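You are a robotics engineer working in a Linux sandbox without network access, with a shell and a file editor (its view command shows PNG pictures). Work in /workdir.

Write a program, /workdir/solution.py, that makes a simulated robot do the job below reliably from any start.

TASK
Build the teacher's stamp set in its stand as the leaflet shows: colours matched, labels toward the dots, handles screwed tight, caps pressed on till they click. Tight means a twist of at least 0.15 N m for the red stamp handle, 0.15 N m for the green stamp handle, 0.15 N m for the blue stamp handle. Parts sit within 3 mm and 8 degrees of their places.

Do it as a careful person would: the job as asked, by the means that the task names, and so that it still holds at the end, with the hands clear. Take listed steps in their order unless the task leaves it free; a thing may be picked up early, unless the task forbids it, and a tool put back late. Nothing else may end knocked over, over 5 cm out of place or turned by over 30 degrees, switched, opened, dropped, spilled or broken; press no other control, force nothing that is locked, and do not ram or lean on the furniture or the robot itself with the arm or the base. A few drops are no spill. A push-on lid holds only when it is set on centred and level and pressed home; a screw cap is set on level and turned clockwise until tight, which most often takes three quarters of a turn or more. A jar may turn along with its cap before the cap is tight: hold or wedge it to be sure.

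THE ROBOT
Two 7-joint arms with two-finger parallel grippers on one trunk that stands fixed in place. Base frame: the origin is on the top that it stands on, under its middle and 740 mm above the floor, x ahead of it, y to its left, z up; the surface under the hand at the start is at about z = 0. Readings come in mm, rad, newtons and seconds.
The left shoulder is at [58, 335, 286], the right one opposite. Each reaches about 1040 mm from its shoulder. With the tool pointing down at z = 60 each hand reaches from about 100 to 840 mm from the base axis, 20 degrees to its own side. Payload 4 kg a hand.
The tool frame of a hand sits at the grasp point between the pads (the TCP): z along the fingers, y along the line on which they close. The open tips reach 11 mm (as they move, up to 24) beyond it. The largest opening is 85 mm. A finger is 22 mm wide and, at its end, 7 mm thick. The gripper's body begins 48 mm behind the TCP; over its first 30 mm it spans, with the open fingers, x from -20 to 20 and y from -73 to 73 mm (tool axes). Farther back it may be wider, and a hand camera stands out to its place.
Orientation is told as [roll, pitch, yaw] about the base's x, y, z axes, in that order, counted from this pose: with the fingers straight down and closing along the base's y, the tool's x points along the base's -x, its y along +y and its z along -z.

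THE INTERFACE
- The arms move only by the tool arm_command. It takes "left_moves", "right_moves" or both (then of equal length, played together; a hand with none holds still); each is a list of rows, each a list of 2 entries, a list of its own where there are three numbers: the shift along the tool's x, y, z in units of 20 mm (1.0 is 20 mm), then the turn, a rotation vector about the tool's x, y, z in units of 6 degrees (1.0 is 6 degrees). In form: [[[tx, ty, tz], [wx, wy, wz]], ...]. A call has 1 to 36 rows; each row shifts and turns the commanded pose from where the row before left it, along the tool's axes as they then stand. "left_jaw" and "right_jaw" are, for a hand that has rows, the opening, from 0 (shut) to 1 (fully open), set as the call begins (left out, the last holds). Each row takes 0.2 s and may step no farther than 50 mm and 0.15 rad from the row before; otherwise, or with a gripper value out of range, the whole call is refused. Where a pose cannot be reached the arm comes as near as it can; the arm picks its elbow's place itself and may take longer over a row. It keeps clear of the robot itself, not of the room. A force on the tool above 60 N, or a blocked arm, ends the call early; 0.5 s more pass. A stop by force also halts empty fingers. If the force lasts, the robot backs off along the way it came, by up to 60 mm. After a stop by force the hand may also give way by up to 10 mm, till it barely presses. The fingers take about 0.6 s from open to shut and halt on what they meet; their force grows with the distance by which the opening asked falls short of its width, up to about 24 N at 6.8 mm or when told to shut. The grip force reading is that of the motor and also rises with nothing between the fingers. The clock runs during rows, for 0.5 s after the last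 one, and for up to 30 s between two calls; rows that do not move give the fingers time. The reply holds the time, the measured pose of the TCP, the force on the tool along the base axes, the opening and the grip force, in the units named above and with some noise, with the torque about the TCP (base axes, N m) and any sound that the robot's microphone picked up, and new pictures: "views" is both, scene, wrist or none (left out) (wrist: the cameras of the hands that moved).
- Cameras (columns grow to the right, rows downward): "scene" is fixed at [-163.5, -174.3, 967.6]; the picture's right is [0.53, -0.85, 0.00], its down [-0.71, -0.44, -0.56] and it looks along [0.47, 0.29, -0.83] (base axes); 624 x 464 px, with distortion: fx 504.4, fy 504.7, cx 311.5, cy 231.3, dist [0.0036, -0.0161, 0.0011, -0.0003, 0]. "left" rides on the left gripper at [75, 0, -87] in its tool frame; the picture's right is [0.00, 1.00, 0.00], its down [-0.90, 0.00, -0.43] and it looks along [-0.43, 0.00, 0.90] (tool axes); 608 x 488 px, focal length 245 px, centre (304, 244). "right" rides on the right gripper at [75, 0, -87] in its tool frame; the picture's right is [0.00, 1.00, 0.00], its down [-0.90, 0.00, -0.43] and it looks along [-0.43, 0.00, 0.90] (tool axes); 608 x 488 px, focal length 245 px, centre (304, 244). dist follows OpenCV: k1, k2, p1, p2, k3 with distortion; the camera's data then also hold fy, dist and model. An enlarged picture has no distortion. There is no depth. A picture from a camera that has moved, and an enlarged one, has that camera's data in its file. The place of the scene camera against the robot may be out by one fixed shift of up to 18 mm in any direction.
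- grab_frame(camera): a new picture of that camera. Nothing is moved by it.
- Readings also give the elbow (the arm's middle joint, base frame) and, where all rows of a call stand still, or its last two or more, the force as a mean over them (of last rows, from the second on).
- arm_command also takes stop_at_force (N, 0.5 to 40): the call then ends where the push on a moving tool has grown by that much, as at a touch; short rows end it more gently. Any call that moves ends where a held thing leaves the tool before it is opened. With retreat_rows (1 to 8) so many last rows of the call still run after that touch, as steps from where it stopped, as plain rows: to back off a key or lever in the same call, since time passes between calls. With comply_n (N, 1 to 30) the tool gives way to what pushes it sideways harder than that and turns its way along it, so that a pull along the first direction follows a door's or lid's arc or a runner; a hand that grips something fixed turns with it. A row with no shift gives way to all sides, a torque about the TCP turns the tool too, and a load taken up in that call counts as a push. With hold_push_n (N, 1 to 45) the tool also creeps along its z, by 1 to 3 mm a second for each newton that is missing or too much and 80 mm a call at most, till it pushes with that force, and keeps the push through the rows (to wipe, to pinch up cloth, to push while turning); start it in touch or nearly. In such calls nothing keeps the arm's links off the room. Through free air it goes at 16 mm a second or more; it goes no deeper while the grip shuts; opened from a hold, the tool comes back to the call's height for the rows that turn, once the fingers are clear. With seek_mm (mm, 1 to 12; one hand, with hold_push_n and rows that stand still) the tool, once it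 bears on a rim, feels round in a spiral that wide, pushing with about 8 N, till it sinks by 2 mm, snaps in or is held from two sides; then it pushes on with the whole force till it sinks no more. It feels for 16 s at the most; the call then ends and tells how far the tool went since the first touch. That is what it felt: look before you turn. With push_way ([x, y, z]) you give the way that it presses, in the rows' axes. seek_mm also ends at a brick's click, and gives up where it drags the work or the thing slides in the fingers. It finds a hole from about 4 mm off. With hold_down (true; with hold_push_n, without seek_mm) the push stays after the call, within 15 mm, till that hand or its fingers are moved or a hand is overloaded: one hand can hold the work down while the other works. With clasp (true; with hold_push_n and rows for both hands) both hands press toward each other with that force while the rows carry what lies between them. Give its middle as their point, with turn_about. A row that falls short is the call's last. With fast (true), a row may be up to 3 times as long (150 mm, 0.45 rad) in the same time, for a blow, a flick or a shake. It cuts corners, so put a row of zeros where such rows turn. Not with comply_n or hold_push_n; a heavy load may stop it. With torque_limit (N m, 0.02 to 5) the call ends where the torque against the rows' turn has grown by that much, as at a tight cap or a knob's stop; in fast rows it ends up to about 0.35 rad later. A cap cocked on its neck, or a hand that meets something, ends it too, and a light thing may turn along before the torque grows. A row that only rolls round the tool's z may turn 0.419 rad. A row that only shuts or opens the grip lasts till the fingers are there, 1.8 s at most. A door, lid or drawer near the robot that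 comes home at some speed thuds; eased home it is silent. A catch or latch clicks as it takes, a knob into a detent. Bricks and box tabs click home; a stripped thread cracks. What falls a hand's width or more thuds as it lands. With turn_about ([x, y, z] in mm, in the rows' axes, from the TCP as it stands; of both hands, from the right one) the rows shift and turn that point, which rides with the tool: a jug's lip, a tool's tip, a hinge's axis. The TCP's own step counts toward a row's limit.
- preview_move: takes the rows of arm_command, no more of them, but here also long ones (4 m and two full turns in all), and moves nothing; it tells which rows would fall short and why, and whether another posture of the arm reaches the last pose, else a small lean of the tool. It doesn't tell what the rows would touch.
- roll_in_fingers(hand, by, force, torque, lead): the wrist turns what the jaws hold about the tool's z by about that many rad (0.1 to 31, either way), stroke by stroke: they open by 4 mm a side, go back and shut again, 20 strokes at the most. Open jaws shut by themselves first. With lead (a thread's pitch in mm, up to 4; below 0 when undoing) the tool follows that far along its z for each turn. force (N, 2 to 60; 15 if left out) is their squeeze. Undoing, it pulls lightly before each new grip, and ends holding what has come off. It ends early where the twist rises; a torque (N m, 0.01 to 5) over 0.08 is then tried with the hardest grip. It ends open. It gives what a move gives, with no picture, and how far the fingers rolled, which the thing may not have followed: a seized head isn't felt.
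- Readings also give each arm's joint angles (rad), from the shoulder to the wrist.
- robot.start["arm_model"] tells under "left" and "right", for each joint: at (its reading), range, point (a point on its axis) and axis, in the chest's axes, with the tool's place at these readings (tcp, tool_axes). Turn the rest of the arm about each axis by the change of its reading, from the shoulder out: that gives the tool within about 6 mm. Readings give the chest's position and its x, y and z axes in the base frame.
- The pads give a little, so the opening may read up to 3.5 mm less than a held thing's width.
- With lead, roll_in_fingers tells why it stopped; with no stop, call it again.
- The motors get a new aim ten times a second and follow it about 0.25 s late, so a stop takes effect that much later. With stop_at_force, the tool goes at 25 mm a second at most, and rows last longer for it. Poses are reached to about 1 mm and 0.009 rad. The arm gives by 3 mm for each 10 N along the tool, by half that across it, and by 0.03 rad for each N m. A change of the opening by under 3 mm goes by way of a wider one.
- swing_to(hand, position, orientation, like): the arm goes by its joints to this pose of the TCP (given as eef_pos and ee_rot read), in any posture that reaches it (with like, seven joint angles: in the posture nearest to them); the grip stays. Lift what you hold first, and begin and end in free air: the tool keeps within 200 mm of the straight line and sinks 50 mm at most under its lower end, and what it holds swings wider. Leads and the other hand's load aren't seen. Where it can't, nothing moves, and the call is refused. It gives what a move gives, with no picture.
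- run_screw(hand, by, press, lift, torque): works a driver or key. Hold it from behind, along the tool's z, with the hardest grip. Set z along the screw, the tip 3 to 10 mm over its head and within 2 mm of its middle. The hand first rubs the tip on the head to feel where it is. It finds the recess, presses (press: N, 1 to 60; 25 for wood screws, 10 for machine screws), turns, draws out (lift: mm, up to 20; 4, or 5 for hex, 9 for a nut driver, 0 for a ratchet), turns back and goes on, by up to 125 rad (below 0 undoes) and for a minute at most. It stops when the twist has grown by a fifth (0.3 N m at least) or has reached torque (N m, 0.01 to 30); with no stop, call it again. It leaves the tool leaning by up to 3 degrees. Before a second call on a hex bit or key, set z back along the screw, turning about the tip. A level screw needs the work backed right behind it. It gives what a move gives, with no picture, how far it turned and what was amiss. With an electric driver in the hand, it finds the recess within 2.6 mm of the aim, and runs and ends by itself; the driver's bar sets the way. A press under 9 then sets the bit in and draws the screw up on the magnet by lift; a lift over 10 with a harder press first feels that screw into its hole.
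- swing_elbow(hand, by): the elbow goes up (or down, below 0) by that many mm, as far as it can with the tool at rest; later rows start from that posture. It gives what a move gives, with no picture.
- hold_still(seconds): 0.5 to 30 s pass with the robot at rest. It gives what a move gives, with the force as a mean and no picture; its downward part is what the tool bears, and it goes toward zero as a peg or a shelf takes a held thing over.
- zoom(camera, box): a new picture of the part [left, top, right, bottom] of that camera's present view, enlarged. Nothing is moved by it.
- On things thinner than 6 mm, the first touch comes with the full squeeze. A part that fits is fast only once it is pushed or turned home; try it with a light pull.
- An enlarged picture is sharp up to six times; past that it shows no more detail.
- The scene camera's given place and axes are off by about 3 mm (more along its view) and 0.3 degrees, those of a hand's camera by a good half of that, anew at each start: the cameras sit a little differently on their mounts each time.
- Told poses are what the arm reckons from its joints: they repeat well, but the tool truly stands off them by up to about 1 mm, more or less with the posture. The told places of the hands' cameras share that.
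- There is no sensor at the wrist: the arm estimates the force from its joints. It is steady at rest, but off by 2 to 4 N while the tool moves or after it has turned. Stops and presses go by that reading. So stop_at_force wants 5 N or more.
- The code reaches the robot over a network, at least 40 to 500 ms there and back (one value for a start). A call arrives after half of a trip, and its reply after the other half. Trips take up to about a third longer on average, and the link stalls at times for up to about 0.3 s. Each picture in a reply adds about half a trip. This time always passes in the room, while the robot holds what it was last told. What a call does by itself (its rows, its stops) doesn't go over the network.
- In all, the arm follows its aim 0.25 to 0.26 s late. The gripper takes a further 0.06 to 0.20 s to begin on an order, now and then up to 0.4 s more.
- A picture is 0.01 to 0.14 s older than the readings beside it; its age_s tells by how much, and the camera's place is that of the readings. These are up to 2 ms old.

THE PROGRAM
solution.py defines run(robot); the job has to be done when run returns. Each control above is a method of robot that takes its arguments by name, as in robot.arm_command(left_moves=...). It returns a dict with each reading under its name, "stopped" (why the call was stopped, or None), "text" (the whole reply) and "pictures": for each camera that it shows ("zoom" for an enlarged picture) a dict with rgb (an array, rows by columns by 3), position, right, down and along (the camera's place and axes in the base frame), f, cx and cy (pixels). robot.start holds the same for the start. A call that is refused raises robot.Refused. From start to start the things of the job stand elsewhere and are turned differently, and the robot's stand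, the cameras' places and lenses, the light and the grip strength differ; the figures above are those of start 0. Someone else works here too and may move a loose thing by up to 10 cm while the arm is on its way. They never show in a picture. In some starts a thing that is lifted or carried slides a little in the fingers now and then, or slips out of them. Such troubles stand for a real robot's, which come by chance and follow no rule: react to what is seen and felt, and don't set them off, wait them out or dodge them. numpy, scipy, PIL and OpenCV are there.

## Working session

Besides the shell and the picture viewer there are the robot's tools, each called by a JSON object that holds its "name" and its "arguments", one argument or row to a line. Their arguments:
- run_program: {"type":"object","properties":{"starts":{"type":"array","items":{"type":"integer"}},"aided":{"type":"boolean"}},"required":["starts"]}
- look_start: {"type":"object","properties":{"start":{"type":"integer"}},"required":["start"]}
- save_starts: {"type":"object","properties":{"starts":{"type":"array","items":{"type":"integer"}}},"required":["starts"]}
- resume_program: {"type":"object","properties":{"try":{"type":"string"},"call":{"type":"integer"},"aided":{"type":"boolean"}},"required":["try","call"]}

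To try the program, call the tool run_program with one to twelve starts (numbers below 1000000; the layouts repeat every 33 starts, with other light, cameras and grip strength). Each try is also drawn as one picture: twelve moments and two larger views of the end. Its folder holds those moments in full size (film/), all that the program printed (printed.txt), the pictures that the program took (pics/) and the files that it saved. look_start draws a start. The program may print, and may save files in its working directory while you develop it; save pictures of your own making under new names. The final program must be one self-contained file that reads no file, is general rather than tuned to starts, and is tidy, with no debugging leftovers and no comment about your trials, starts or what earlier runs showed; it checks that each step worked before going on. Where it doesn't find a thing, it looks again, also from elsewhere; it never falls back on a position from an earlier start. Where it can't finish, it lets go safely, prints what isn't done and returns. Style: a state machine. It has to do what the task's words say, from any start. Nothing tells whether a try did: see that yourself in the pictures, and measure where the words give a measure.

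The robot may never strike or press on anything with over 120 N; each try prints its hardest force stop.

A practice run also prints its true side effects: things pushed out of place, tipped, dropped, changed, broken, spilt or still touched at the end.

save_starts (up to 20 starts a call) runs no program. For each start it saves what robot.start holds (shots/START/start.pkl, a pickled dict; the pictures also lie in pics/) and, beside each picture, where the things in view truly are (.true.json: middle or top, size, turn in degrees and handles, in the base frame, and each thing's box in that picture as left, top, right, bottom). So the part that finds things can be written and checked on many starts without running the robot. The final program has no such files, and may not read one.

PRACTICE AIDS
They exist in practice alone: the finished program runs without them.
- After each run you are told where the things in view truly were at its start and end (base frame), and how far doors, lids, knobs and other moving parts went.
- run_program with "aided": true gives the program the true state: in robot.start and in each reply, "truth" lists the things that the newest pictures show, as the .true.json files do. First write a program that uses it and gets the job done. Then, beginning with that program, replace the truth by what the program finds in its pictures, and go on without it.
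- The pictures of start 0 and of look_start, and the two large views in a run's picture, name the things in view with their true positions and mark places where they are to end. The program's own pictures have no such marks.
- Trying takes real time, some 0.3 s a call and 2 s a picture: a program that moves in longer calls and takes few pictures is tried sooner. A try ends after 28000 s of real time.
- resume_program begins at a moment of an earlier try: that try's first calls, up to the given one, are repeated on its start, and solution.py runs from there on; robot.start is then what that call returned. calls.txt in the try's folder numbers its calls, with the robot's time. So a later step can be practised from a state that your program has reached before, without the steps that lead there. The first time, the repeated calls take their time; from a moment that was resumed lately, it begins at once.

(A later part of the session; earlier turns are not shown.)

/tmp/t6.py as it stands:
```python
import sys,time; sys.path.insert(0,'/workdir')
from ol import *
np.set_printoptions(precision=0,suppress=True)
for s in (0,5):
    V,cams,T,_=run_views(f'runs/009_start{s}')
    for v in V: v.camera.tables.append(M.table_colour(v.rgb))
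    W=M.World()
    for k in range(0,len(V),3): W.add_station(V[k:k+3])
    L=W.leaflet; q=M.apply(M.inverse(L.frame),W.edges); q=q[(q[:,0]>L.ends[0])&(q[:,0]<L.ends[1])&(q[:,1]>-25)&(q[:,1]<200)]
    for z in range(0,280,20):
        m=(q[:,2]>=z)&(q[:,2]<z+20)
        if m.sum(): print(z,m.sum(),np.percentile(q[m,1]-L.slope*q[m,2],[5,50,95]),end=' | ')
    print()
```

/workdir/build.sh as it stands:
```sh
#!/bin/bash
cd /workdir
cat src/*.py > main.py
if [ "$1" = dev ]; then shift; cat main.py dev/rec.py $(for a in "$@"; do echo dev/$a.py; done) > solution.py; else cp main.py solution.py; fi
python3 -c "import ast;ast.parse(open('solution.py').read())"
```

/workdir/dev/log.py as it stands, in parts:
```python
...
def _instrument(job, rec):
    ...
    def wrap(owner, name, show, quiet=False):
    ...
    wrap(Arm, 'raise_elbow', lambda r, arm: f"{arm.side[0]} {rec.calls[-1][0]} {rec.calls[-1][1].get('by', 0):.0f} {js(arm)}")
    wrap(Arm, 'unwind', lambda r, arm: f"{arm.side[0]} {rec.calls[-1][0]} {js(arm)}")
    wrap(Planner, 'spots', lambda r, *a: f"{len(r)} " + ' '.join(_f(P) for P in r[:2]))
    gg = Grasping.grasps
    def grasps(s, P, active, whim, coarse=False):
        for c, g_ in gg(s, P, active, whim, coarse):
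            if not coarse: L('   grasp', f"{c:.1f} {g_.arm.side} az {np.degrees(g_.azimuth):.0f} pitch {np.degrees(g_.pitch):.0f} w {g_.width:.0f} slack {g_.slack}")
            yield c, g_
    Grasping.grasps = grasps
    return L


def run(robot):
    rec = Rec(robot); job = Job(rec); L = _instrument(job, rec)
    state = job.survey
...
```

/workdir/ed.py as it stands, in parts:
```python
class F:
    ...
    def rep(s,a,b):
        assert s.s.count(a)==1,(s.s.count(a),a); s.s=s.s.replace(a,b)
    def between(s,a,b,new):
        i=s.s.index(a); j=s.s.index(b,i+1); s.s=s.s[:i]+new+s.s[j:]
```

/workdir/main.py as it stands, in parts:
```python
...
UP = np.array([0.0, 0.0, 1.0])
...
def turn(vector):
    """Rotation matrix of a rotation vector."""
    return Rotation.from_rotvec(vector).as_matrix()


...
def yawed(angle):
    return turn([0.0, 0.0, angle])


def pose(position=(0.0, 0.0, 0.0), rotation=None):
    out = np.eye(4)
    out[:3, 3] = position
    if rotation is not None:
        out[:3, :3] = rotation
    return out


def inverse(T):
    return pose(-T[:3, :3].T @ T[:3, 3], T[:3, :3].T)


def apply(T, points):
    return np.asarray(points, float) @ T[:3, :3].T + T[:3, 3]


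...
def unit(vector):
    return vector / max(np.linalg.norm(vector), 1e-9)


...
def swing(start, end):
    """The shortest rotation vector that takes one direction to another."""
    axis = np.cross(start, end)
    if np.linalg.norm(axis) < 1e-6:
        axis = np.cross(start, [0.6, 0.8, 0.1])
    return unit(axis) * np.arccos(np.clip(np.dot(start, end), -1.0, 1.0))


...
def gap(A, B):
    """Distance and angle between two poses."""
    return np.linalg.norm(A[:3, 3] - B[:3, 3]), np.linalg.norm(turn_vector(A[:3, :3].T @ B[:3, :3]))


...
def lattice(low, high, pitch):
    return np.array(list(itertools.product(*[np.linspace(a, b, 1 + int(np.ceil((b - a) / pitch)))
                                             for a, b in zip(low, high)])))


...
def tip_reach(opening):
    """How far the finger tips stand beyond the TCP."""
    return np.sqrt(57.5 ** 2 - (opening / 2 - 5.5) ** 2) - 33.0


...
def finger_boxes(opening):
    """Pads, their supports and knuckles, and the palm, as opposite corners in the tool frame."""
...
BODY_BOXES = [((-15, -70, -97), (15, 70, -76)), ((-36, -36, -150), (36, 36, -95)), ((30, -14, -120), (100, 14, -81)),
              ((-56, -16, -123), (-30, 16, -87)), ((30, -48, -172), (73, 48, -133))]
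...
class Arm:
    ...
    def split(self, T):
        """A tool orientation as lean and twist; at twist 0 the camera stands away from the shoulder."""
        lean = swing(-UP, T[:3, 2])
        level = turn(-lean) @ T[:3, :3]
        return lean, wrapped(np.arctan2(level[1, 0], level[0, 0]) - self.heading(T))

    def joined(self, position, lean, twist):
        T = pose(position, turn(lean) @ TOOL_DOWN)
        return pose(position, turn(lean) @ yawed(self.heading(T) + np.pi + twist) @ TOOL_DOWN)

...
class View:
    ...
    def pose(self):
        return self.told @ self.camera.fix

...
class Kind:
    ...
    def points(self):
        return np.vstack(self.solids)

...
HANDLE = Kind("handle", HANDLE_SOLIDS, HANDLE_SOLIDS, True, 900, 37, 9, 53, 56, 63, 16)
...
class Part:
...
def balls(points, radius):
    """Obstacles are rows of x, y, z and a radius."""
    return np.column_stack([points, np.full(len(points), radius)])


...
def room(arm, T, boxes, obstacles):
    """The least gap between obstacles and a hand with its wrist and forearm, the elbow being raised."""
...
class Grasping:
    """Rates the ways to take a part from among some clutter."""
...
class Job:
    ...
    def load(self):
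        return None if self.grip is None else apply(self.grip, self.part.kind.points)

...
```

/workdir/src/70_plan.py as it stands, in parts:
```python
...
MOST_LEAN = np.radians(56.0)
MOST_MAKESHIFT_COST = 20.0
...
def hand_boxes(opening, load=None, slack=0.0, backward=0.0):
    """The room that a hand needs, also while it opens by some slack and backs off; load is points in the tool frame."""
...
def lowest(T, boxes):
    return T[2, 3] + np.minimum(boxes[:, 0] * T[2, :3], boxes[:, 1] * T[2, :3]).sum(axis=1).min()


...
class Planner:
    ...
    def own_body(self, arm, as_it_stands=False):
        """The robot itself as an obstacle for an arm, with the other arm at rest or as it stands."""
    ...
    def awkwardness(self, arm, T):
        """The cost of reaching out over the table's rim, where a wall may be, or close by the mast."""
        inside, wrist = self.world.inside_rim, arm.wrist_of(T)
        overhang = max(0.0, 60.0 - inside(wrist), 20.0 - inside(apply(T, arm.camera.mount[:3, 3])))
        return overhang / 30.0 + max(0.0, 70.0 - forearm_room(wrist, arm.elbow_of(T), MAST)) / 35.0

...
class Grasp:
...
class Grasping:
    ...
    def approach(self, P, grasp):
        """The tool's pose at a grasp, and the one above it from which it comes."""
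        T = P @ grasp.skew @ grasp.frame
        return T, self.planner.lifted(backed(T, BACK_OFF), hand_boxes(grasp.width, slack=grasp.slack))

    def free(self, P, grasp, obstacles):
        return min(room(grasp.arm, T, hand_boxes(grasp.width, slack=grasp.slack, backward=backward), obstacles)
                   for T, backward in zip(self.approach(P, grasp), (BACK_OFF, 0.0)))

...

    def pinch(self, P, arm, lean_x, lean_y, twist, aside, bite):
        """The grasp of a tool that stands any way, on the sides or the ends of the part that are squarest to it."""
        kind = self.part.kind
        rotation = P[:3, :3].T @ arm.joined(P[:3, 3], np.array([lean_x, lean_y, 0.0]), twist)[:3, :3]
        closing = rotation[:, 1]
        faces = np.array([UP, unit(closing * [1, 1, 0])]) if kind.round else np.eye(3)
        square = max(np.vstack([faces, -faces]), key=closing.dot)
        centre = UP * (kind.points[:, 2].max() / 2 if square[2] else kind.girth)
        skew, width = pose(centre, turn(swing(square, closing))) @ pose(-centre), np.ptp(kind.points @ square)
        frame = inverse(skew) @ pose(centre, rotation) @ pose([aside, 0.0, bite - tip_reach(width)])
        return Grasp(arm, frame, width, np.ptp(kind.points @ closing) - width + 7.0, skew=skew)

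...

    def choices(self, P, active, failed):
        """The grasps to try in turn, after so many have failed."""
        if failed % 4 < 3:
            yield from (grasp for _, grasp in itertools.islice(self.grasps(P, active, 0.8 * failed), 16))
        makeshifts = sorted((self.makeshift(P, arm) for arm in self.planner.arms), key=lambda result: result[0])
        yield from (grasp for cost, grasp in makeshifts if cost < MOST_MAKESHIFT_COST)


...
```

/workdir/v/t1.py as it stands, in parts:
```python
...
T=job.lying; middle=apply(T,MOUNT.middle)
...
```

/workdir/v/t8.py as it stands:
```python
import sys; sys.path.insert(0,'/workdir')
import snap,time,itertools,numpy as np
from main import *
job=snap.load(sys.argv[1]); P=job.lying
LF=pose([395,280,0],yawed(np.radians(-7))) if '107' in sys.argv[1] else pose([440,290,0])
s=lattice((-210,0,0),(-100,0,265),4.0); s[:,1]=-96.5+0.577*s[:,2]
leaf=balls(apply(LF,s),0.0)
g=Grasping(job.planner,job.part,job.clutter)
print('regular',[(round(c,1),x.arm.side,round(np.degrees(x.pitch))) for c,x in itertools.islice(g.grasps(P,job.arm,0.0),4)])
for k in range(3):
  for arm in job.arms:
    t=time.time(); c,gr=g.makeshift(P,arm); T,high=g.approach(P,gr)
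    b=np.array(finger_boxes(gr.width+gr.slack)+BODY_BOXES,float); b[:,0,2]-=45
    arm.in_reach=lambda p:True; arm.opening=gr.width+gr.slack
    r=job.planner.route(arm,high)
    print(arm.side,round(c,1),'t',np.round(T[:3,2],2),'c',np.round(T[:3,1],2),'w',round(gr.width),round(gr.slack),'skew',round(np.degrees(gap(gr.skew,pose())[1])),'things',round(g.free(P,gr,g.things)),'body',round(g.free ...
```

```bash
cd /workdir; cat > v/e1.py <<'EOF'
import sys; sys.path.insert(0,'/workdir')
from ed import F
with F('70_plan.py') as f:
    f.between('    def pinch(self','    def choices(self','''    def pinch(self, P, arm, ends, lean_x, lean_y, twist, aside, bite):
        """The grasp of a tool that stands any way: on the ends of the part, or on the sides that are squarest to it."""
        kind = self.part.kind
        rotation = P[:3, :3].T @ arm.joined(P[:3, 3], np.array([lean_x, lean_y, 0.0]), twist)[:3, :3]
        closing = rotation[:, 1]
        faces = np.array([UP] if ends else [unit(closing * [1, 1, 0])] if kind.round else np.eye(3)[:2])
        square = max(np.vstack([faces, -faces]), key=closing.dot)
        centre = UP * (kind.points[:, 2].max() / 2 if ends else kind.girth)
        skew, width = pose(centre, turn(swing(square, closing))) @ pose(-centre), np.ptp(kind.points @ square)
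        frame = inverse(skew) @ pose(centre, rotation) @ pose([aside, 0.0, bite - tip_reach(width)])
        return Grasp(arm, frame, width, np.ptp(kind.points @ closing) - width + 7.0, skew=skew)

    def makeshift(self, P, arm, ends):
        """The cost and the grasp, if need be askew, that best gets the part out of a tight spot."""
        planner, ground = self.planner, self.ground(P)
        body, margin = planner.own_body(arm), planner.chance.uniform(-2.0, 6.0)

        def cost(x):
            grasp = self.pinch(P, arm, ends, *x)
            (T, high), skew = self.approach(P, grasp), gap(grasp.skew, pose())[1]
            bite, strain = x[4] - grasp.width / 2 * np.sin(skew), arm.strain(T)
            faults = [np.hypot(*x[:2]) - MOST_LEAN - 0.08, abs(T[2, 1]) - 0.35, skew - 0.33, -0.05 * bite,
                      0.05 * (ground + 1.5 - lowest(T, hand_boxes(grasp.width, slack=grasp.slack))),
                      min(strain + arm.strain(high), 5.1) - 5.0]
            if max(faults) > 0.0:
                return 200.0 + np.maximum(faults, 0.0).sum()
            shortfalls = [5.0 - bite, 6.0 - self.free(P, grasp, self.things), margin - self.free(P, grasp, body)]
            return (np.maximum(shortfalls, 0.0) @ [0.4, 0.6, 2.0] + 6.0 * skew + 0.1 * abs(x[3])
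                    + 0.5 * strain + planner.awkwardness(arm, T))

        bounds = [(-1.1, 1.1), (-1.1, 1.1), (-2.6, 2.6), (-7.0, 7.0), (0.0, 12.0)]
        best = differential_evolution(cost, bounds, strategy="rand1bin", maxiter=70, popsize=14, mutation=(0.3, 0.8),
                                      recombination=0.9, seed=planner.chance, polish=False)
        return best.fun, self.pinch(P, arm, ends, *best.x)

''')
    f.rep('''        makeshifts = sorted((self.makeshift(P, arm) for arm in self.planner.arms), key=lambda result: result[0])
        yield from (grasp for cost, grasp in makeshifts if cost < MOST_MAKESHIFT_COST)''','''        makeshifts = [self.makeshift(P, arm, ends) for arm in self.planner.arms for ends in (False, True)]
        yield from (grasp for cost, grasp in sorted(makeshifts, key=lambda result: result[0]) if cost < MOST_MAKESHIFT_COST)''')
EOF
cat ed.py; python3 v/e1.py; ./build.sh
sed -i 's/for k in range(3):/for ends in (False,True,True):/; s/g.makeshift(P,arm)/g.makeshift(P,arm,ends)/' v/t8.py
(python3 v/t8.py v/snap_015_start107_405.pkl > v/o107.txt 2>&1 &); python3 v/t8.py v/snap_015_start110_384.pkl; sleep 45; cat v/o107.txt
```

```text
class F:
    def __init__(s,p): s.p='/workdir/src/'+p if '/' not in p else p; s.s=open(s.p).read()
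    def __enter__(s): return s
    def __exit__(s,t,*a):
        if t is None: open(s.p,'w').write(s.s)
    def rep(s,a,b):
        assert s.s.count(a)==1,(s.s.count(a),a); s.s=s.s.replace(a,b)
    def between(s,a,b,new):
        i=s.s.index(a); j=s.s.index(b,i+1); s.s=s.s[:i]+new+s.s[j:]
regular []
right 7.0 t [-0.11  0.15 -0.98] c [-0.79 -0.61 -0.  ] w 29 7 skew 0 things -5 body 5 true -1.0 route (19, 5) 30
left 7.9 t [-0.08  0.83 -0.55] c [-1.   -0.09  0.  ] w 29 7 skew 0 things -3 body 5 true 2.4 route (25, 1) 21
right 201.5 t [ 0.41  0.28 -0.87] c [0.65 0.58 0.49] w 52 -1 skew 60 things -12 body -68 true 30.0 route (11, 23) 0
left 201.6 t [ 0.11  0.82 -0.57] c [ 0.87 -0.35 -0.34] w 52 -6 skew 70 things 1 body -14 true 14.3 route (12, 1) 0
right 201.5 t [-0.03  0.41 -0.91] c [-0.31  0.86  0.4 ] w 52 -4 skew 67 things -1 body -6 true 13.3 route (19, 25) 0
left 201.6 t [-0.55  0.05 -0.84] c [-0.62 -0.7   0.36] w 52 -6 skew 69 things -52 body 19 true -49.8 route (19, -27) 0
regular []
right 13.9 t [-0.05  0.64 -0.76] c [0.95 0.26 0.15] w 29 7 skew 0 things -17 body 30 true -14.4 route (27, 10) 21
left 200.1 t [ 0.01  0.27 -0.96] c [1.   0.06 0.03] w 29 12 skew 11 things -22 body 6 true -15.9 route (31, 1) 0
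right 200.0 t [ 0.26 -0.16 -0.95] c [-0.22  0.95 -0.22] w 52 9 skew 6 things -14 body -108 true -3.1 route None 1
left 200.3 t [-0.31  0.08 -0.95] c [ 0.08 -0.99 -0.11] w 52 10 skew 17 things -27 body 30 true -19.9 route (20, -18) 0
right 18.6 t [ 0.02  0.12 -0.99] c [ 0.22 -0.97 -0.11] w 52 10 skew 14 things -20 body 8 true -13.6 route (18, 0) 23
left 200.3 t [-0.33 -0.31 -0.89] c [ 0.25 -0.94  0.23] w 52 9 skew 6 things -53 body 28 true -42.8 route (21, -44) 0
```

```bash
cd /workdir; sed -i 's/recombination=0.9, seed=planner.chance, polish=False)/recombination=0.9, tol=0.0, seed=planner.chance, polish=False)/' src/70_plan.py; ./build.sh
sed -i 's/for ends in (False,True,True):/for ends in eval(sys.argv[2]):/' v/t8.py
(python3 v/t8.py v/snap_015_start107_405.pkl "(True,True)" > v/o107.txt 2>&1 &); python3 v/t8.py v/snap_015_start107_405.pkl "(False,True)"; sleep 15; cat v/o107.txt; ls v/t*.py; python3 - <<'EOF'
import sys; sys.path.insert(0,'/workdir')
import snap,numpy as np
from main import *
job=snap.load('v/snap_015_start107_405.pkl'); print(np.round(job.lying,2)); print(job.world.leaflet.frame.round(2), job.world.leaflet.ends)
EOF
```

```text
regular []
right 13.7 t [-0.06  0.67 -0.74] c [0.95 0.27 0.16] w 29 7 skew 0 things -17 body 30 true -15.3 route (28, 12) 32
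left 13.7 t [-0.06  0.67 -0.74] c [-0.95 -0.27 -0.16] w 29 7 skew 0 things -17 body 30 true -15.1 route (10, 13) 17
right 17.7 t [ 0.02  0.1  -1.  ] c [ 0.25 -0.96 -0.09] w 52 10 skew 12 things -20 body 1 true -13.9 route (18, 0) 24
left 26.2 t [-0.45  0.07 -0.89] c [ 0.01 -1.   -0.08] w 52 10 skew 18 things -30 body 30 true -23.6 route (19, -18) 19
regular []
right 18.1 t [ 0.01  0.11 -0.99] c [ 0.27 -0.96 -0.1 ] w 52 10 skew 13 things -20 body 5 true -13.8 route (18, 1) 40
left 27.1 t [-0.46  0.05 -0.89] c [-0.01 -1.   -0.05] w 52 10 skew 18 things -32 body 30 true -25.5 route (19, -19) 16
right 17.8 t [ 0.01  0.1  -1.  ] c [ 0.26 -0.96 -0.09] w 52 10 skew 12 things -20 body 3 true -13.9 route (18, 1) 25
left 26.2 t [-0.44  0.07 -0.89] c [ 0.01 -1.   -0.08] w 52 10 skew 18 things -29 body 30 true -23.9 route (19, -19) 22
v/t1.py
v/t2.py
v/t3.py
v/t4.py
v/t5.py
v/t6.py
v/t7.py
v/t8.py
[[-4.0000e-02  9.7000e-01  2.5000e-01  1.5801e+02]
 [-1.4000e-01  2.4000e-01 -9.6000e-01  3.0058e+02]
 [-9.9000e-01 -7.0000e-02  1.2000e-01  1.1080e+01]
 [ 0.0000e+00  0.0000e+00  0.0000e+00  1.0000e+00]]
[[ 9.9000e-01  1.1000e-01  0.0000e+00  3.8531e+02]
 [-1.1000e-01  9.9000e-01  0.0000e+00  1.8055e+02]
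 [ 0.0000e+00 -0.0000e+00  1.0000e+00  0.0000e+00]
 [ 0.0000e+00  0.0000e+00  0.0000e+00  1.0000e+00]] (np.float64(-217.35655892336993), np.float64(206.5139190262746))
```

```bash
cd /workdir; cat v/t7.py; echo; cat v/t6.py | head -50
```

```text
import sys; sys.path.insert(0,'/workdir')
import pickle,numpy as np,replay,importlib.util,os
for d in sys.argv[1:]:
    f=f'v/surv_{d}.pkl'
    if not os.path.exists(f):
        spec=importlib.util.spec_from_file_location('old','runs/'+d+'/solution.py'); m=importlib.util.module_from_spec(spec); sys.modules['old']=m; spec.loader.exec_module(m)
        fake=replay.Fake('runs/'+d,10**9); job=m.Job(fake); job.survey()
        calls=pickle.load(open('runs/'+d+'/calls.pkl','rb')); T={}
        for n,k,r in calls[:fake.i]:
            for t in r.get('truth') or []: T.setdefault(t['name'],t)
        w=job.world
        pickle.dump(dict(edges=w.edges,truth=T,stand=w.stand,seen=w.seen,table=w.table,inland=w.inland,rests={a.side:P for a,P in job.planner.rests.items()},hints=[(h.colour,h.point,h.areas) for h in w.hints]),open(f,'wb'))
    from main import *
    s=pickle.load(open(f,'rb')); L=Leaflet(s['edges'][s['edges'][:,2]>40]); t=s['truth']['stamp set leaflet']
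    LF=pose([*t['centre'][:2],0],yawed(np.radians(t['yaw'])))
    q=apply(inverse(LF)@L.frame,[(L.ends[0],0,0),(L.ends[0],265*L.slope,265),(L.ends[1],0,0),(L.ends[1],265*L.slope,265)])
    print(d,np.round(q[:,:2]).ravel(),flush=True)

import sys; sys.path.insert(0,'/workdir')
import snap,time,itertools,numpy as np
from main import *
job=snap.load('v/snap_015_start107_405.pkl'); P=job.lying; kind=HANDLE
LF=pose([395,280,0],yawed(np.radians(-7)))
s=lattice((-210,0,0),(-100,0,265),4.0); s[:,1]=-96.5+0.577*s[:,2]
leaf=balls(apply(LF,s),0.0)
col=rod((58,335,0),(58,335,330),56.0)
pts=apply(P,np.vstack([rings((z,np.interp(z,[0,14,22,30,44,46,46.1,52],[10.9,7.9,7.9,14.3,14.3,13.2,8,7.5]))) for z in np.arange(0,52.1,2)]))
rng=np.random.default_rng(0); mid=apply(P,HANDLE.middle)
t0=time.time(); best={}
arm=job.arms[0]
while time.time()-t0<120:
    lean=np.radians(rng.uniform(10,70)); a=rng.uniform(0,2*np.pi); rot=turn(lean*np.array([np.cos(a),np.sin(a),0]))@yawed(rng.uniform(0,2*np.pi))@TOOL_DOWN
    if rot[:2,2]@[0.5,0.85]<0.1: continue
    k=rng.integers(5,11); e=yawed(k*np.pi/6)[:,0]; w=rng.choice([0.0,85.0])
    b=np.array(finger_boxes(w)+BODY_BOXES,float)
    side=rng.choice([-1,1]) if w else 0
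    T=pose(mid,rot)@pose([0,-side*(w/2+3),-tip_reach(w)]); T=shifted(T,UP*(6.0-lowest(T,b)))
    tip=apply(T,[0,side*(w/2+3),tip_reach(w)])
    if tip[2]>16: continue
    T=shifted(T,(mid-tip)*[1,1,0])
    if not np.isfinite(arm.strain(T)): continue
    b[:,0,2]-=45
    for d in range(12,60,3):
        if room(arm,shifted(T,-d*e),b,balls(np.vstack([pts,[[2000,0,60]]]),0.0))>2.0: break
    else: continue
    T=shifted(T,-d*e)
    r=[min(room(arm,Q,b,g) for Q in (T,shifted(T,(d+30)*e))) for g in (leaf,col,MAST)]
    sc=min(r[0],r[1]+4,r[2]-5); key=k*30,w
    if sc>best.get(key,[-99])[0]: best[key]=(round(sc,1),np.round(r),np.round(rot[:,2],2),np.round(rot[:,1],2),d)
for k in sorted(best): print(k,*best[k])
```

```bash
cd /workdir; cat > v/t9.py <<'EOF'
import sys; sys.path.insert(0,'/workdir')
import snap,time,itertools,numpy as np
from main import *
job=snap.load('v/snap_015_start107_405.pkl'); P=job.lying
LF=pose([395,280,0],yawed(np.radians(-7)))
s=lattice((-210,0,0),(-100,0,265),4.0); s[:,1]=-96.5+0.577*s[:,2]
leaf=balls(apply(LF,s),0.0)
g=Grasping(job.planner,job.part,job.clutter); arm=job.arms[int(sys.argv[1])]; body=job.planner.own_body(arm)
body=body[np.linalg.norm(body[:,:2]-[150,280],axis=1)<400]
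rng=np.random.default_rng(0); t0=time.time(); res=[]
while time.time()-t0<100:
    x=rng.uniform([-1.1,-1.1,-2.6,-7,0],[1.1,1.1,2.6,7,12]); ends=bool(rng.integers(2))
    gr=g.pinch(P,arm,ends,*x); skew=gap(gr.skew,pose())[1]
    if skew>0.6: continue
    T,high=g.approach(P,gr)
    if T[:2,2]@[0.7,0.7]<0.05 or not np.isfinite(arm.strain(T)): continue
    b=np.array(finger_boxes(gr.width+gr.slack)+BODY_BOXES,float)
    lo=lowest(T,b)
    if lo<1: continue
    tr=room(arm,T,b,leaf); bo=room(arm,T,b,body)
    res.append((min(tr,bo-5),ends,np.round(x,2),np.round(T[:3,2],2),np.round(T[:3,1],2),round(np.degrees(skew)),round(tr),round(bo),round(lo),gr,T,high))
res.sort(key=lambda r:-r[0])
print(len(res))
for r in res[:14]:
    gr,T,high=r[-3:]
    print(*r[1:-3],'|',round(g.free(P,gr,g.things)),round(g.free(P,gr,body)),round(room(arm,T,hand_boxes(gr.width,slack=gr.slack),g.things)),round(room(arm,T,hand_boxes(gr.width,slack=gr.slack),body)),round(gr.slack))
EOF
python3 v/t9.py 0 > v/o0.txt & python3 v/t9.py 1; wait; cat v/o0.txt
```

```text
838
False [ 1.06 -0.12  2.6   2.92  4.56] [ 0.1   0.87 -0.48] [ 0.96 -0.21 -0.19] 25 -3 30 2 | -15 30 -15 30 20
False [ 0.84 -0.14 -0.42 -1.59  5.31] [ 0.13  0.74 -0.66] [-0.98  0.18  0.02] 25 -4 30 6 | -15 27 -15 27 20
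False [ 0.8  -0.17 -0.66 -5.22  8.19] [ 0.15  0.71 -0.68] [-0.91  0.36  0.18] 34 -4 28 2 | -14 21 -14 21 24
False [ 0.82 -0.3  -0.17 -6.17  7.58] [ 0.26  0.72 -0.64] [-0.96  0.19 -0.19] 26 -4 26 3 | -15 18 -15 18 20
False [ 1.08 -0.14  2.47  5.93  3.92] [ 0.11  0.88 -0.47] [ 0.92 -0.28 -0.29] 27 -4 30 1 | -14 30 -14 30 21
False [ 0.82 -0.08 -0.12  2.19  0.29] [ 0.07  0.73 -0.68] [-0.98 -0.09 -0.19] 11 -4 30 2 | -15 30 -15 30 11
False [ 0.84 -0.16 -0.51 -0.92  5.95] [ 0.14  0.74 -0.65] [-0.96  0.26  0.09] 29 -4 30 3 | -15 25 -15 25 22
False [ 0.71 -0.11 -0.65 -4.14  3.74] [ 0.1   0.65 -0.75] [-0.94  0.31  0.14] 31 -4 29 6 | -14 22 -14 22 23
False [ 0.91 -0.06 -0.61 -4.51  2.52] [ 0.06  0.79 -0.61] [-0.95  0.22  0.2 ] 25 -4 30 3 | -13 29 -13 30 20
False [ 0.86 -0.   -0.39  6.82  1.26] [ 0.    0.76 -0.65] [-1.    0.03  0.03] 16 -4 30 1 | -14 30 -14 30 15
False [ 0.93 -0.02  2.58  3.99  2.57] [ 0.02  0.8  -0.6 ] [ 0.97 -0.15 -0.18] 22 -4 30 5 | -15 30 -15 30 18
False [0.78 0.02 2.42 2.39 0.43] [-0.02  0.7  -0.71] [ 0.95 -0.22 -0.24] 24 -4 30 4 | -16 30 -16 30 20
False [ 0.72 -0.17 -0.23 -6.47  0.97] [ 0.16  0.66 -0.74] [-0.99  0.08 -0.14] 20 -4 30 9 | -14 24 -14 24 17
False [ 0.7  -0.05 -0.75 -1.82  3.99] [ 0.04  0.65 -0.76] [-0.93  0.31  0.21] 30 -4 30 2 | -16 25 -16 25 22
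5099
True [ 0.27 -0.17 -1.56 -0.54  3.07] [ 0.16  0.26 -0.95] [-0.05 -0.96 -0.28] 29 6 17 1 | -6 12 -6 12 9
True [ 0.24 -0.05 -1.58 -6.07  2.95] [ 0.05  0.24 -0.97] [-0.15 -0.96 -0.25] 31 5 16 4 | -7 10 -7 10 9
True [ 0.22 -0.11 -1.68 -4.67  0.78] [ 0.11  0.22 -0.97] [-0.21 -0.95 -0.24] 34 7 9 5 | -4 4 -3 4 8
True [ 0.19 -0.16 -1.62  3.58  0.08] [ 0.16  0.19 -0.97] [-0.12 -0.97 -0.21] 29 4 11 7 | -8 6 -8 6 9
True [ 0.21 -0.09 -1.58 -4.62  1.96] [ 0.09  0.21 -0.97] [-0.12 -0.97 -0.22] 29 4 12 5 | -5 7 -5 7 9
True [ 0.22 -0.16 -1.54  3.27  2.37] [ 0.16  0.21 -0.96] [-0.04 -0.97 -0.22] 26 2 17 4 | -10 11 -10 11 10
True [ 0.26 -0.1  -1.62  0.57  1.67] [ 0.09  0.26 -0.96] [-0.16 -0.95 -0.27] 33 2 19 4 | -10 13 -10 13 9
True [ 0.28 -0.05 -1.48 -2.58  1.79] [ 0.05  0.27 -0.96] [-0.05 -0.96 -0.27] 29 2 25 4 | -10 19 -10 19 9
True [ 0.18 -0.15 -1.66 -2.16  0.91] [ 0.15  0.18 -0.97] [-0.16 -0.97 -0.21] 30 4 7 6 | -3 1 -3 1 9
True [ 0.19 -0.16 -1.44 -4.61  1.29] [ 0.16  0.19 -0.97] [ 0.06 -0.98 -0.18] 21 4 6 6 | -9 1 -9 3 10
True [ 0.3  -0.18 -1.64  6.97  1.85] [ 0.18  0.29 -0.94] [-0.11 -0.94 -0.32] 33 1 22 2 | -11 16 -11 16 8
True [0.34 0.02 1.81 6.61 1.4 ] [-0.02  0.34 -0.94] [-0.04  0.94  0.34] 29 1 17 2 | -12 11 -12 11 9
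True [ 0.18 -0.14 -1.41  0.08  0.47] [ 0.14  0.18 -0.97] [ 0.08 -0.98 -0.17] 19 0 8 8 | -9 6 -9 7 10
True [ 0.34 -0.13 -1.37  1.8   1.5 ] [ 0.13  0.33 -0.94] [ 0.11 -0.94 -0.32] 27 0 22 1 | -9 16 -9 16 10
```

```bash
cd /workdir; cat > v/e1.py <<'EOF'
import sys; sys.path.insert(0,'/workdir')
from ed import F
with F('70_plan.py') as f:
    f.rep('''            bite, strain = x[4] - grasp.width / 2 * np.sin(skew), arm.strain(T)
''','''            cant = abs(T[:3, 2] @ P[:3, :3] @ grasp.frame[:3, 1])
            bite, strain = x[4] + 6.0 * ends - cant * grasp.width / 2, arm.strain(T)
''')
    f.rep('skew - 0.33','skew - 0.45')
EOF
python3 v/e1.py; ./build.sh
(python3 v/t8.py v/snap_015_start107_405.pkl "(True,True)" > v/o107.txt 2>&1 &); python3 v/t8.py v/snap_015_start107_405.pkl "(False,True)"; sleep 15; cat v/o107.txt
```

```text
regular []
right 14.0 t [-0.26  0.72 -0.65] c [ 0.96  0.24 -0.12] w 29 7 skew 0 things -17 body 30 true -14.3 route (27, 11) 31
left 13.7 t [-0.06  0.65 -0.75] c [-0.95 -0.27 -0.16] w 29 7 skew 0 things -17 body 30 true -15.0 route (10, 12) 30
right 10.5 t [ 0.15  0.21 -0.97] c [-0.03 -0.98 -0.22] w 52 10 skew 26 things -3 body 6 true 5.3 route (24, 19) 30
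left 23.2 t [-0.42  0.11 -0.9 ] c [-0.05 -0.99 -0.1 ] w 52 10 skew 21 things -27 body 30 true -20.1 route (19, -18) 32
regular []
right 10.5 t [ 0.15  0.22 -0.96] c [-0.02 -0.97 -0.23] w 52 10 skew 25 things -3 body 5 true 7.3 route (24, 21) 34
left 23.3 t [-0.43  0.12 -0.9 ] c [-0.02 -0.99 -0.12] w 52 10 skew 21 things -27 body 30 true -21.1 route (19, -19) 30
right 9.7 t [ 0.22  0.21 -0.95] c [-0.03 -0.98 -0.22] w 52 10 skew 26 things -2 body 1 true 10.6 route None 36
left 23.6 t [-0.43  0.11 -0.9 ] c [-0.11 -0.99 -0.06] w 52 10 skew 24 things -27 body 30 true -20.3 route (18, -18) 18
```

```bash
cd /workdir; cat > v/e1.py <<'EOF'
import sys; sys.path.insert(0,'/workdir')
from ed import F
with F('70_plan.py') as f:
    f.rep('''        yield from (grasp for cost, grasp in sorted(makeshifts, key=lambda result: result[0]) if cost < MOST_MAKESHIFT_COST)''',
'''        makeshifts.sort(key=lambda result: result[0])
        yield from (grasp for cost, grasp in makeshifts if cost < min(makeshifts[0][0] + 2.5, MOST_MAKESHIFT_COST))''')
with F('/workdir/dev/log.py') as f:
    f.rep("    Grasping.grasps = grasps\n", '''    Grasping.grasps = grasps
    def ms(r, s, P, arm, ends):
        T = s.approach(P, r[1])[0]
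        return f"{arm.side} ends {ends} cost {r[0]:.1f} t {np.round(T[:3,2],2)} c {np.round(T[:3,1],2)} w {r[1].width:.0f} slack {r[1].slack:.0f} skew {np.degrees(gap(r[1].skew, pose())[1]):.0f} things {s.free(P, r[1], s.things):.0f} body {s.free(P, r[1], s.planner.own_body(arm)):.0f}"
    wrap(Grasping, 'makeshift', ms)
''')
EOF
python3 v/e1.py
cat > dev/only.py <<'EOF'


def HOOK(job, state):
    if state == job.next_part and job.part is None:
        hs = [t for n, kw, r in job.robot.calls for t in r.get('truth') or [] if t['name'].endswith('stamp handle')]
        t = min(hs, key=lambda t: np.hypot(t['centre'][0] - 160, t['centre'][1] - 300))
        job.part = Part(t['name'].split()[0], HANDLE)
        return job.find
    if state == job.carry:
        return job.report
TIME_CAP = 900
EOF
./build.sh dev log only
```

```text
(no output)
```

{"name": "run_program", "arguments": {
  "starts": [8,41,107,11,44,110],
  "aided": true
}}

```text
start 8: the program ran to its end; ended at 913 s after 459 calls; force stops 1, the hardest at 68 N; side effects: none; picture: runs/018_start8/film.png
truly, at the start (base frame, mm): stamp stand middle [412.0, 21.0, 15.0], turned 0.0 degrees; red stamp die middle [626.0, -138.0, 21.0], turned 78.0 degrees; red stamp mount middle [709.0, 120.0, 14.0], turned 33.0 degrees; green stamp die middle [697.0, -183.0, 21.0], turned -71.0 degrees; green stamp mount middle [545.0, -77.0, 10.0], turned 138.0 degrees; blue stamp die middle [768.0, -136.0, 21.0], turned 38.0 degrees; blue stamp mount middle [706.0, 49.0, 14.0], turned 99.0 degrees; small ink pad middle [200.0, 44.0, 19.0], turned -140.0 degrees; red picture cap middle [250.0, -127.0, 6.0], turned 175.0 degrees; green stamp handle middle [318.0, -122.0, 26.0], turned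 51.0 degrees; green picture cap middle [572.0, 93.0, 6.0], turned -167.0 degrees; blue stamp handle middle [297.0, -29.0, 34.0], turned 163.0 degrees; blue picture cap middle [61.0, 55.0, 6.0], turned -19.0 degrees; stamp set leaflet middle [395.0, 280.0, 133.0], turned -7.0 degrees; handle board middle [200.0, 50.0, 10.0], turned 0.0 degrees; die tray middle [715.0, 55.0, 6.0], turned 90.0 degrees
truly, at the end (base frame, mm): stamp stand middle [412.0, 21.0, 15.0], turned 0.0 degrees; red stamp die middle [626.0, -138.0, 21.0], turned 78.0 degrees; red stamp mount middle [709.0, 120.0, 14.0], turned 33.0 degrees; green stamp die middle [697.0, -183.0, 21.0], turned -71.0 degrees; green stamp mount middle [545.0, -77.0, 10.0], turned 138.0 degrees; blue stamp die middle [768.0, -136.0, 21.0], turned 38.0 degrees; blue stamp mount middle [706.0, 49.0, 14.0], turned 99.0 degrees; small ink pad middle [200.0, 44.0, 19.0], turned -140.0 degrees; red picture cap middle [250.0, -127.0, 6.0], turned 175.0 degrees; green stamp handle middle [318.0, -122.0, 26.0], turned 51.0 degrees; green picture cap middle [572.0, 93.0, 6.0], turned -167.0 degrees; blue stamp handle middle [297.0, -29.0, 34.0], turned 163.0 degrees; blue picture cap middle [61.0, 55.0, 6.0], turned -19.0 degrees; stamp set leaflet middle [395.0, 280.0, 133.0], turned -7.0 degrees
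truly, parts that move: copier power switch turns from 0 (shut) to 50 (open) degrees: 50 at the start, 50 to 50 on the way, 50 at the end
Not done: the blue die is not in its place; the green die is not in its place; the red die is not in its place; the blue mount is not in its place; the green mount is not in its place; the red mount is not in its place; the blue handle is not in its place; the green handle is not in its place; the red handle is not in its place; the blue cap is not in its place; the green cap is not in its place; the red cap is not in its place; the ink pad is not in its place.

start 41: the program ran to its end; ended at 704 s after 298 calls; force stops 0; side effects: stamps red handle is still touched; picture: runs/018_start41/film.png
truly, at the start (base frame, mm): stamp stand middle [412.0, 21.0, 15.0], turned 0.0 degrees; red stamp die middle [626.0, -138.0, 21.0], turned 78.0 degrees; red stamp mount middle [709.0, 120.0, 14.0], turned 33.0 degrees; green stamp die middle [697.0, -183.0, 21.0], turned -71.0 degrees; green stamp mount middle [545.0, -77.0, 10.0], turned 138.0 degrees; blue stamp die middle [768.0, -136.0, 21.0], turned 38.0 degrees; blue stamp mount middle [706.0, 49.0, 14.0], turned 99.0 degrees; small ink pad middle [200.0, 44.0, 19.0], turned -140.0 degrees; red picture cap middle [250.0, -127.0, 6.0], turned 175.0 degrees; green stamp handle middle [318.0, -122.0, 26.0], turned 51.0 degrees; green picture cap middle [572.0, 93.0, 6.0], turned -167.0 degrees; blue stamp handle middle [297.0, -29.0, 34.0], turned 163.0 degrees; blue picture cap middle [61.0, 55.0, 6.0], turned -19.0 degrees; stamp set leaflet middle [395.0, 280.0, 133.0], turned -7.0 degrees; handle board middle [200.0, 50.0, 10.0], turned 0.0 degrees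; die tray middle [715.0, 55.0, 6.0], turned 90.0 degrees
truly, at the end (base frame, mm): stamp stand middle [412.0, 21.0, 15.0], turned 0.0 degrees; red stamp die middle [626.0, -138.0, 21.0], turned 78.0 degrees; red stamp mount middle [709.0, 120.0, 14.0], turned 33.0 degrees; green stamp die middle [697.0, -183.0, 21.0], turned -71.0 degrees; green stamp mount middle [545.0, -77.0, 10.0], turned 138.0 degrees; blue stamp die middle [768.0, -136.0, 21.0], turned 38.0 degrees; blue stamp mount middle [706.0, 49.0, 14.0], turned 99.0 degrees; small ink pad middle [200.0, 44.0, 19.0], turned -140.0 degrees; red stamp handle middle [256.0, -229.0, 97.0], turned 156.0 degrees; red picture cap middle [250.0, -127.0, 6.0], turned 175.0 degrees; green stamp handle middle [318.0, -122.0, 26.0], turned 51.0 degrees; green picture cap middle [572.0, 93.0, 6.0], turned -167.0 degrees; blue stamp handle middle [297.0, -29.0, 34.0], turned 163.0 degrees; blue picture cap middle [61.0, 55.0, 6.0], turned -19.0 degrees; handle board middle [200.0, 50.0, 10.0], turned 0.0 degrees
truly, parts that move: copier power switch turns from 0 (shut) to 50 (open) degrees: 50 at the start, 50 to 50 on the way, 50 at the end
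Not done: the blue die is not in its place; the green die is not in its place; the red die is not in its place; the blue mount is not in its place; the green mount is not in its place; the red mount is not in its place; the blue handle is not in its place; the green handle is not in its place; the red handle is not in its place; the blue cap is not in its place; the green cap is not in its place; the red cap is not in its place; the ink pad is not in its place.

start 107: the program ran to its end; ended at 919 s after 574 calls; force stops 3, the hardest at 85 N; side effects: none; picture: runs/018_start107/film.png
truly, at the start (base frame, mm): stamp stand middle [412.0, 21.0, 15.0], turned 0.0 degrees; red stamp die middle [626.0, -138.0, 21.0], turned 78.0 degrees; red stamp mount middle [709.0, 120.0, 14.0], turned 33.0 degrees; green stamp die middle [697.0, -183.0, 21.0], turned -71.0 degrees; green stamp mount middle [545.0, -77.0, 10.0], turned 138.0 degrees; blue stamp die middle [768.0, -136.0, 21.0], turned 38.0 degrees; blue stamp mount middle [706.0, 49.0, 14.0], turned 99.0 degrees; small ink pad middle [200.0, 44.0, 19.0], turned -140.0 degrees; red stamp handle middle [165.0, 275.0, 14.0], turned 22.0 degrees; red picture cap middle [250.0, -127.0, 6.0], turned 175.0 degrees; green stamp handle middle [318.0, -122.0, 26.0], turned 51.0 degrees; green picture cap middle [572.0, 93.0, 6.0], turned -167.0 degrees; blue stamp handle middle [297.0, -29.0, 34.0], turned 163.0 degrees; stamp set leaflet middle [395.0, 280.0, 133.0], turned -7.0 degrees; handle board middle [200.0, 50.0, 10.0], turned 0.0 degrees; die tray middle [715.0, 55.0, 6.0], turned 90.0 degrees
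truly, at the end (base frame, mm): stamp stand middle [412.0, 21.0, 15.0], turned 0.0 degrees; red stamp die middle [626.0, -138.0, 21.0], turned 78.0 degrees; red stamp mount middle [709.0, 120.0, 14.0], turned 33.0 degrees; green stamp die middle [697.0, -183.0, 21.0], turned -71.0 degrees; green stamp mount middle [545.0, -77.0, 10.0], turned 138.0 degrees; blue stamp die middle [768.0, -136.0, 21.0], turned 38.0 degrees; blue stamp mount middle [706.0, 49.0, 14.0], turned 99.0 degrees; small ink pad middle [200.0, 44.0, 19.0], turned -140.0 degrees; red stamp handle middle [132.0, 384.0, -666.0], turned 147.0 degrees; red picture cap middle [250.0, -127.0, 6.0], turned 175.0 degrees; green stamp handle middle [318.0, -122.0, 26.0], turned 51.0 degrees; green picture cap middle [572.0, 93.0, 6.0], turned -167.0 degrees; blue stamp handle middle [297.0, -29.0, 34.0], turned 163.0 degrees; blue picture cap middle [61.0, 55.0, 6.0], turned -19.0 degrees; copier middle [-25.0, 769.0, 277.0], turned 90.0 degrees
truly, parts that move: copier power switch turns from 0 (shut) to 50 (open) degrees: 50 at the start, 50 to 50 on the way, 50 at the end; copier paper tray slides from 0 (shut) to 300 (open) mm: 0 at the start, 0 to 0 on the way, 0 at the end
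Not done: the blue die is not in its place; the green die is not in its place; the red die is not in its place; the blue mount is not in its place; the green mount is not in its place; the red mount is not in its place; the blue handle is not in its place; the green handle is not in its place; the red handle is not in its place; the blue cap is not in its place; the green cap is not in its place; the red cap is not in its place; the ink pad is not in its place.

start 11: the program ran to its end; ended at 290 s after 142 calls; force stops 0; side effects: stamps blue handle is still touched; picture: runs/018_start11/film.png
truly, at the start (base frame, mm): stamp stand middle [415.0, 30.0, 15.0], turned 0.0 degrees; red stamp die middle [582.0, 84.0, 21.0], turned -167.0 degrees; red stamp mount middle [778.0, 236.0, 10.0], turned -91.0 degrees; green stamp die middle [678.0, 30.0, 25.0], turned -162.0 degrees; green stamp mount middle [736.0, -211.0, 10.0], turned 90.0 degrees; blue stamp die middle [557.0, 11.0, 21.0], turned -170.0 degrees; blue stamp mount middle [709.0, 104.0, 14.0], turned -8.0 degrees; small ink pad middle [282.0, -37.0, 19.0], turned 112.0 degrees; red stamp handle middle [396.0, -119.0, 26.0], turned -93.0 degrees; red picture cap middle [323.0, -172.0, 6.0], turned -7.0 degrees; green stamp handle middle [269.0, 164.0, 26.0], turned -96.0 degrees; green picture cap middle [210.0, -64.0, 6.0], turned -149.0 degrees; blue stamp handle middle [156.0, 319.0, 26.0], turned 75.0 degrees; blue picture cap middle [153.0, 97.0, 14.0], turned 107.0 degrees; stamp set leaflet middle [440.0, 290.0, 133.0], turned 0.0 degrees; handle board middle [200.0, 50.0, 10.0], turned 0.0 degrees
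truly, at the end (base frame, mm): stamp stand middle [415.0, 30.0, 15.0], turned 0.0 degrees; red stamp die middle [582.0, 84.0, 21.0], turned -167.0 degrees; red stamp mount middle [778.0, 236.0, 10.0], turned -91.0 degrees; green stamp die middle [678.0, 30.0, 25.0], turned -162.0 degrees; green stamp mount middle [736.0, -211.0, 10.0], turned 90.0 degrees; blue stamp die middle [557.0, 11.0, 21.0], turned -170.0 degrees; blue stamp mount middle [709.0, 104.0, 14.0], turned -8.0 degrees; small ink pad middle [282.0, -37.0, 19.0], turned 112.0 degrees; red stamp handle middle [396.0, -119.0, 26.0], turned -93.0 degrees; red picture cap middle [323.0, -172.0, 6.0], turned -7.0 degrees; green stamp handle middle [269.0, 164.0, 26.0], turned -96.0 degrees; green picture cap middle [210.0, -64.0, 6.0], turned -149.0 degrees; blue stamp handle middle [540.0, -110.0, 96.0], turned 31.0 degrees; die tray middle [715.0, 55.0, 6.0], turned 90.0 degrees; handle board middle [200.0, 50.0, 10.0], turned 0.0 degrees; stamp set leaflet middle [440.0, 290.0, 133.0], turned 0.0 degrees
truly, parts that move: copier power switch turns from 0 (shut) to 50 (open) degrees: 50 at the start, 50 to 50 on the way, 50 at the end
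Not done: the blue die is not in its place; the green die is not in its place; the red die is not in its place; the blue mount is not in its place; the green mount is not in its place; the red mount is not in its place; the blue handle is not in its place; the green handle is not in its place; the red handle is not in its place; the blue cap is not in its place; the green cap is not in its place; the red cap is not in its place; the ink pad is not in its place.

start 44: the program ran to its end; ended at 279 s after 145 calls; force stops 0; side effects: stamps blue handle is still touched; picture: runs/018_start44/film.png
truly, at the start (base frame, mm): stamp stand middle [415.0, 30.0, 15.0], turned 0.0 degrees; red stamp die middle [582.0, 84.0, 21.0], turned -167.0 degrees; red stamp mount middle [778.0, 235.0, 10.0], turned -91.0 degrees; green stamp die middle [678.0, 30.0, 25.0], turned -162.0 degrees; green stamp mount middle [735.0, -211.0, 10.0], turned 90.0 degrees; blue stamp die middle [557.0, 10.0, 21.0], turned -170.0 degrees; blue stamp mount middle [709.0, 104.0, 14.0], turned -8.0 degrees; small ink pad middle [282.0, -37.0, 19.0], turned 112.0 degrees; red stamp handle middle [396.0, -119.0, 26.0], turned -93.0 degrees; red picture cap middle [323.0, -172.0, 6.0], turned -7.0 degrees; green stamp handle middle [269.0, 164.0, 26.0], turned -96.0 degrees; green picture cap middle [210.0, -64.0, 6.0], turned -149.0 degrees; blue stamp handle middle [157.0, 319.0, 26.0], turned 75.0 degrees; blue picture cap middle [153.0, 97.0, 14.0], turned 107.0 degrees; stamp set leaflet middle [440.0, 290.0, 133.0], turned 0.0 degrees; handle board middle [200.0, 50.0, 10.0], turned 0.0 degrees
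truly, at the end (base frame, mm): stamp stand middle [415.0, 30.0, 15.0], turned 0.0 degrees; red stamp die middle [582.0, 84.0, 21.0], turned -167.0 degrees; red stamp mount middle [778.0, 235.0, 10.0], turned -91.0 degrees; green stamp die middle [678.0, 30.0, 25.0], turned -162.0 degrees; green stamp mount middle [735.0, -211.0, 10.0], turned 90.0 degrees; blue stamp die middle [557.0, 10.0, 21.0], turned -170.0 degrees; blue stamp mount middle [709.0, 104.0, 14.0], turned -8.0 degrees; small ink pad middle [282.0, -37.0, 19.0], turned 112.0 degrees; red stamp handle middle [396.0, -119.0, 26.0], turned -93.0 degrees; red picture cap middle [323.0, -172.0, 6.0], turned -7.0 degrees; green stamp handle middle [269.0, 164.0, 26.0], turned -96.0 degrees; green picture cap middle [210.0, -64.0, 6.0], turned -149.0 degrees; blue stamp handle middle [258.0, -303.0, 97.0], turned -159.0 degrees; blue picture cap middle [153.0, 97.0, 14.0], turned 107.0 degrees; handle board middle [200.0, 50.0, 10.0], turned 0.0 degrees
truly, parts that move: copier power switch turns from 0 (shut) to 50 (open) degrees: 50 at the start, 50 to 50 on the way, 50 at the end
Not done: the blue die is not in its place; the green die is not in its place; the red die is not in its place; the blue mount is not in its place; the green mount is not in its place; the red mount is not in its place; the blue handle is not in its place; the green handle is not in its place; the red handle is not in its place; the blue cap is not in its place; the green cap is not in its place; the red cap is not in its place; the ink pad is not in its place.

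start 110: the program ran to its end; ended at 310 s after 152 calls; force stops 0; side effects: stamps blue handle is still touched; picture: runs/018_start110/film.png
truly, at the start (base frame, mm): stamp stand middle [415.0, 30.0, 15.0], turned 0.0 degrees; red stamp die middle [582.0, 84.0, 21.0], turned -167.0 degrees; red stamp mount middle [778.0, 235.0, 10.0], turned -91.0 degrees; green stamp die middle [678.0, 30.0, 25.0], turned -162.0 degrees; green stamp mount middle [735.0, -211.0, 10.0], turned 90.0 degrees; blue stamp die middle [557.0, 10.0, 21.0], turned -170.0 degrees; blue stamp mount middle [709.0, 104.0, 14.0], turned -8.0 degrees; small ink pad middle [282.0, -37.0, 19.0], turned 112.0 degrees; red stamp handle middle [396.0, -119.0, 26.0], turned -93.0 degrees; red picture cap middle [323.0, -172.0, 6.0], turned -7.0 degrees; green stamp handle middle [269.0, 164.0, 26.0], turned -96.0 degrees; green picture cap middle [210.0, -64.0, 6.0], turned -149.0 degrees; blue picture cap middle [153.0, 97.0, 14.0], turned 107.0 degrees; stamp set leaflet middle [440.0, 290.0, 133.0], turned 0.0 degrees; handle board middle [200.0, 50.0, 10.0], turned 0.0 degrees; die tray middle [715.0, 55.0, 6.0], turned 90.0 degrees
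truly, at the end (base frame, mm): stamp stand middle [415.0, 30.0, 15.0], turned 0.0 degrees; red stamp die middle [582.0, 84.0, 21.0], turned -167.0 degrees; red stamp mount middle [778.0, 235.0, 10.0], turned -91.0 degrees; green stamp die middle [678.0, 30.0, 25.0], turned -162.0 degrees; green stamp mount middle [735.0, -211.0, 10.0], turned 90.0 degrees; blue stamp die middle [557.0, 10.0, 21.0], turned -170.0 degrees; blue stamp mount middle [709.0, 104.0, 14.0], turned -8.0 degrees; small ink pad middle [282.0, -37.0, 19.0], turned 112.0 degrees; red stamp handle middle [396.0, -119.0, 26.0], turned -93.0 degrees; red picture cap middle [323.0, -172.0, 6.0], turned -7.0 degrees; green stamp handle middle [269.0, 164.0, 26.0], turned -96.0 degrees; blue stamp handle middle [592.0, -181.0, 97.0], turned -44.0 degrees; blue picture cap middle [153.0, 97.0, 14.0], turned 107.0 degrees; die tray middle [715.0, 55.0, 6.0], turned 90.0 degrees; stamp set leaflet middle [440.0, 290.0, 133.0], turned 0.0 degrees
truly, parts that move: copier power switch turns from 0 (shut) to 50 (open) degrees: 50 at the start, 50 to 50 on the way, 50 at the end
Not done: the blue die is not in its place; the green die is not in its place; the red die is not in its place; the blue mount is not in its place; the green mount is not in its place; the red mount is not in its place; the blue handle is not in its place; the green handle is not in its place; the red handle is not in its place; the blue cap is not in its place; the green cap is not in its place; the red cap is not in its place; the ink pad is not in its place.
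```

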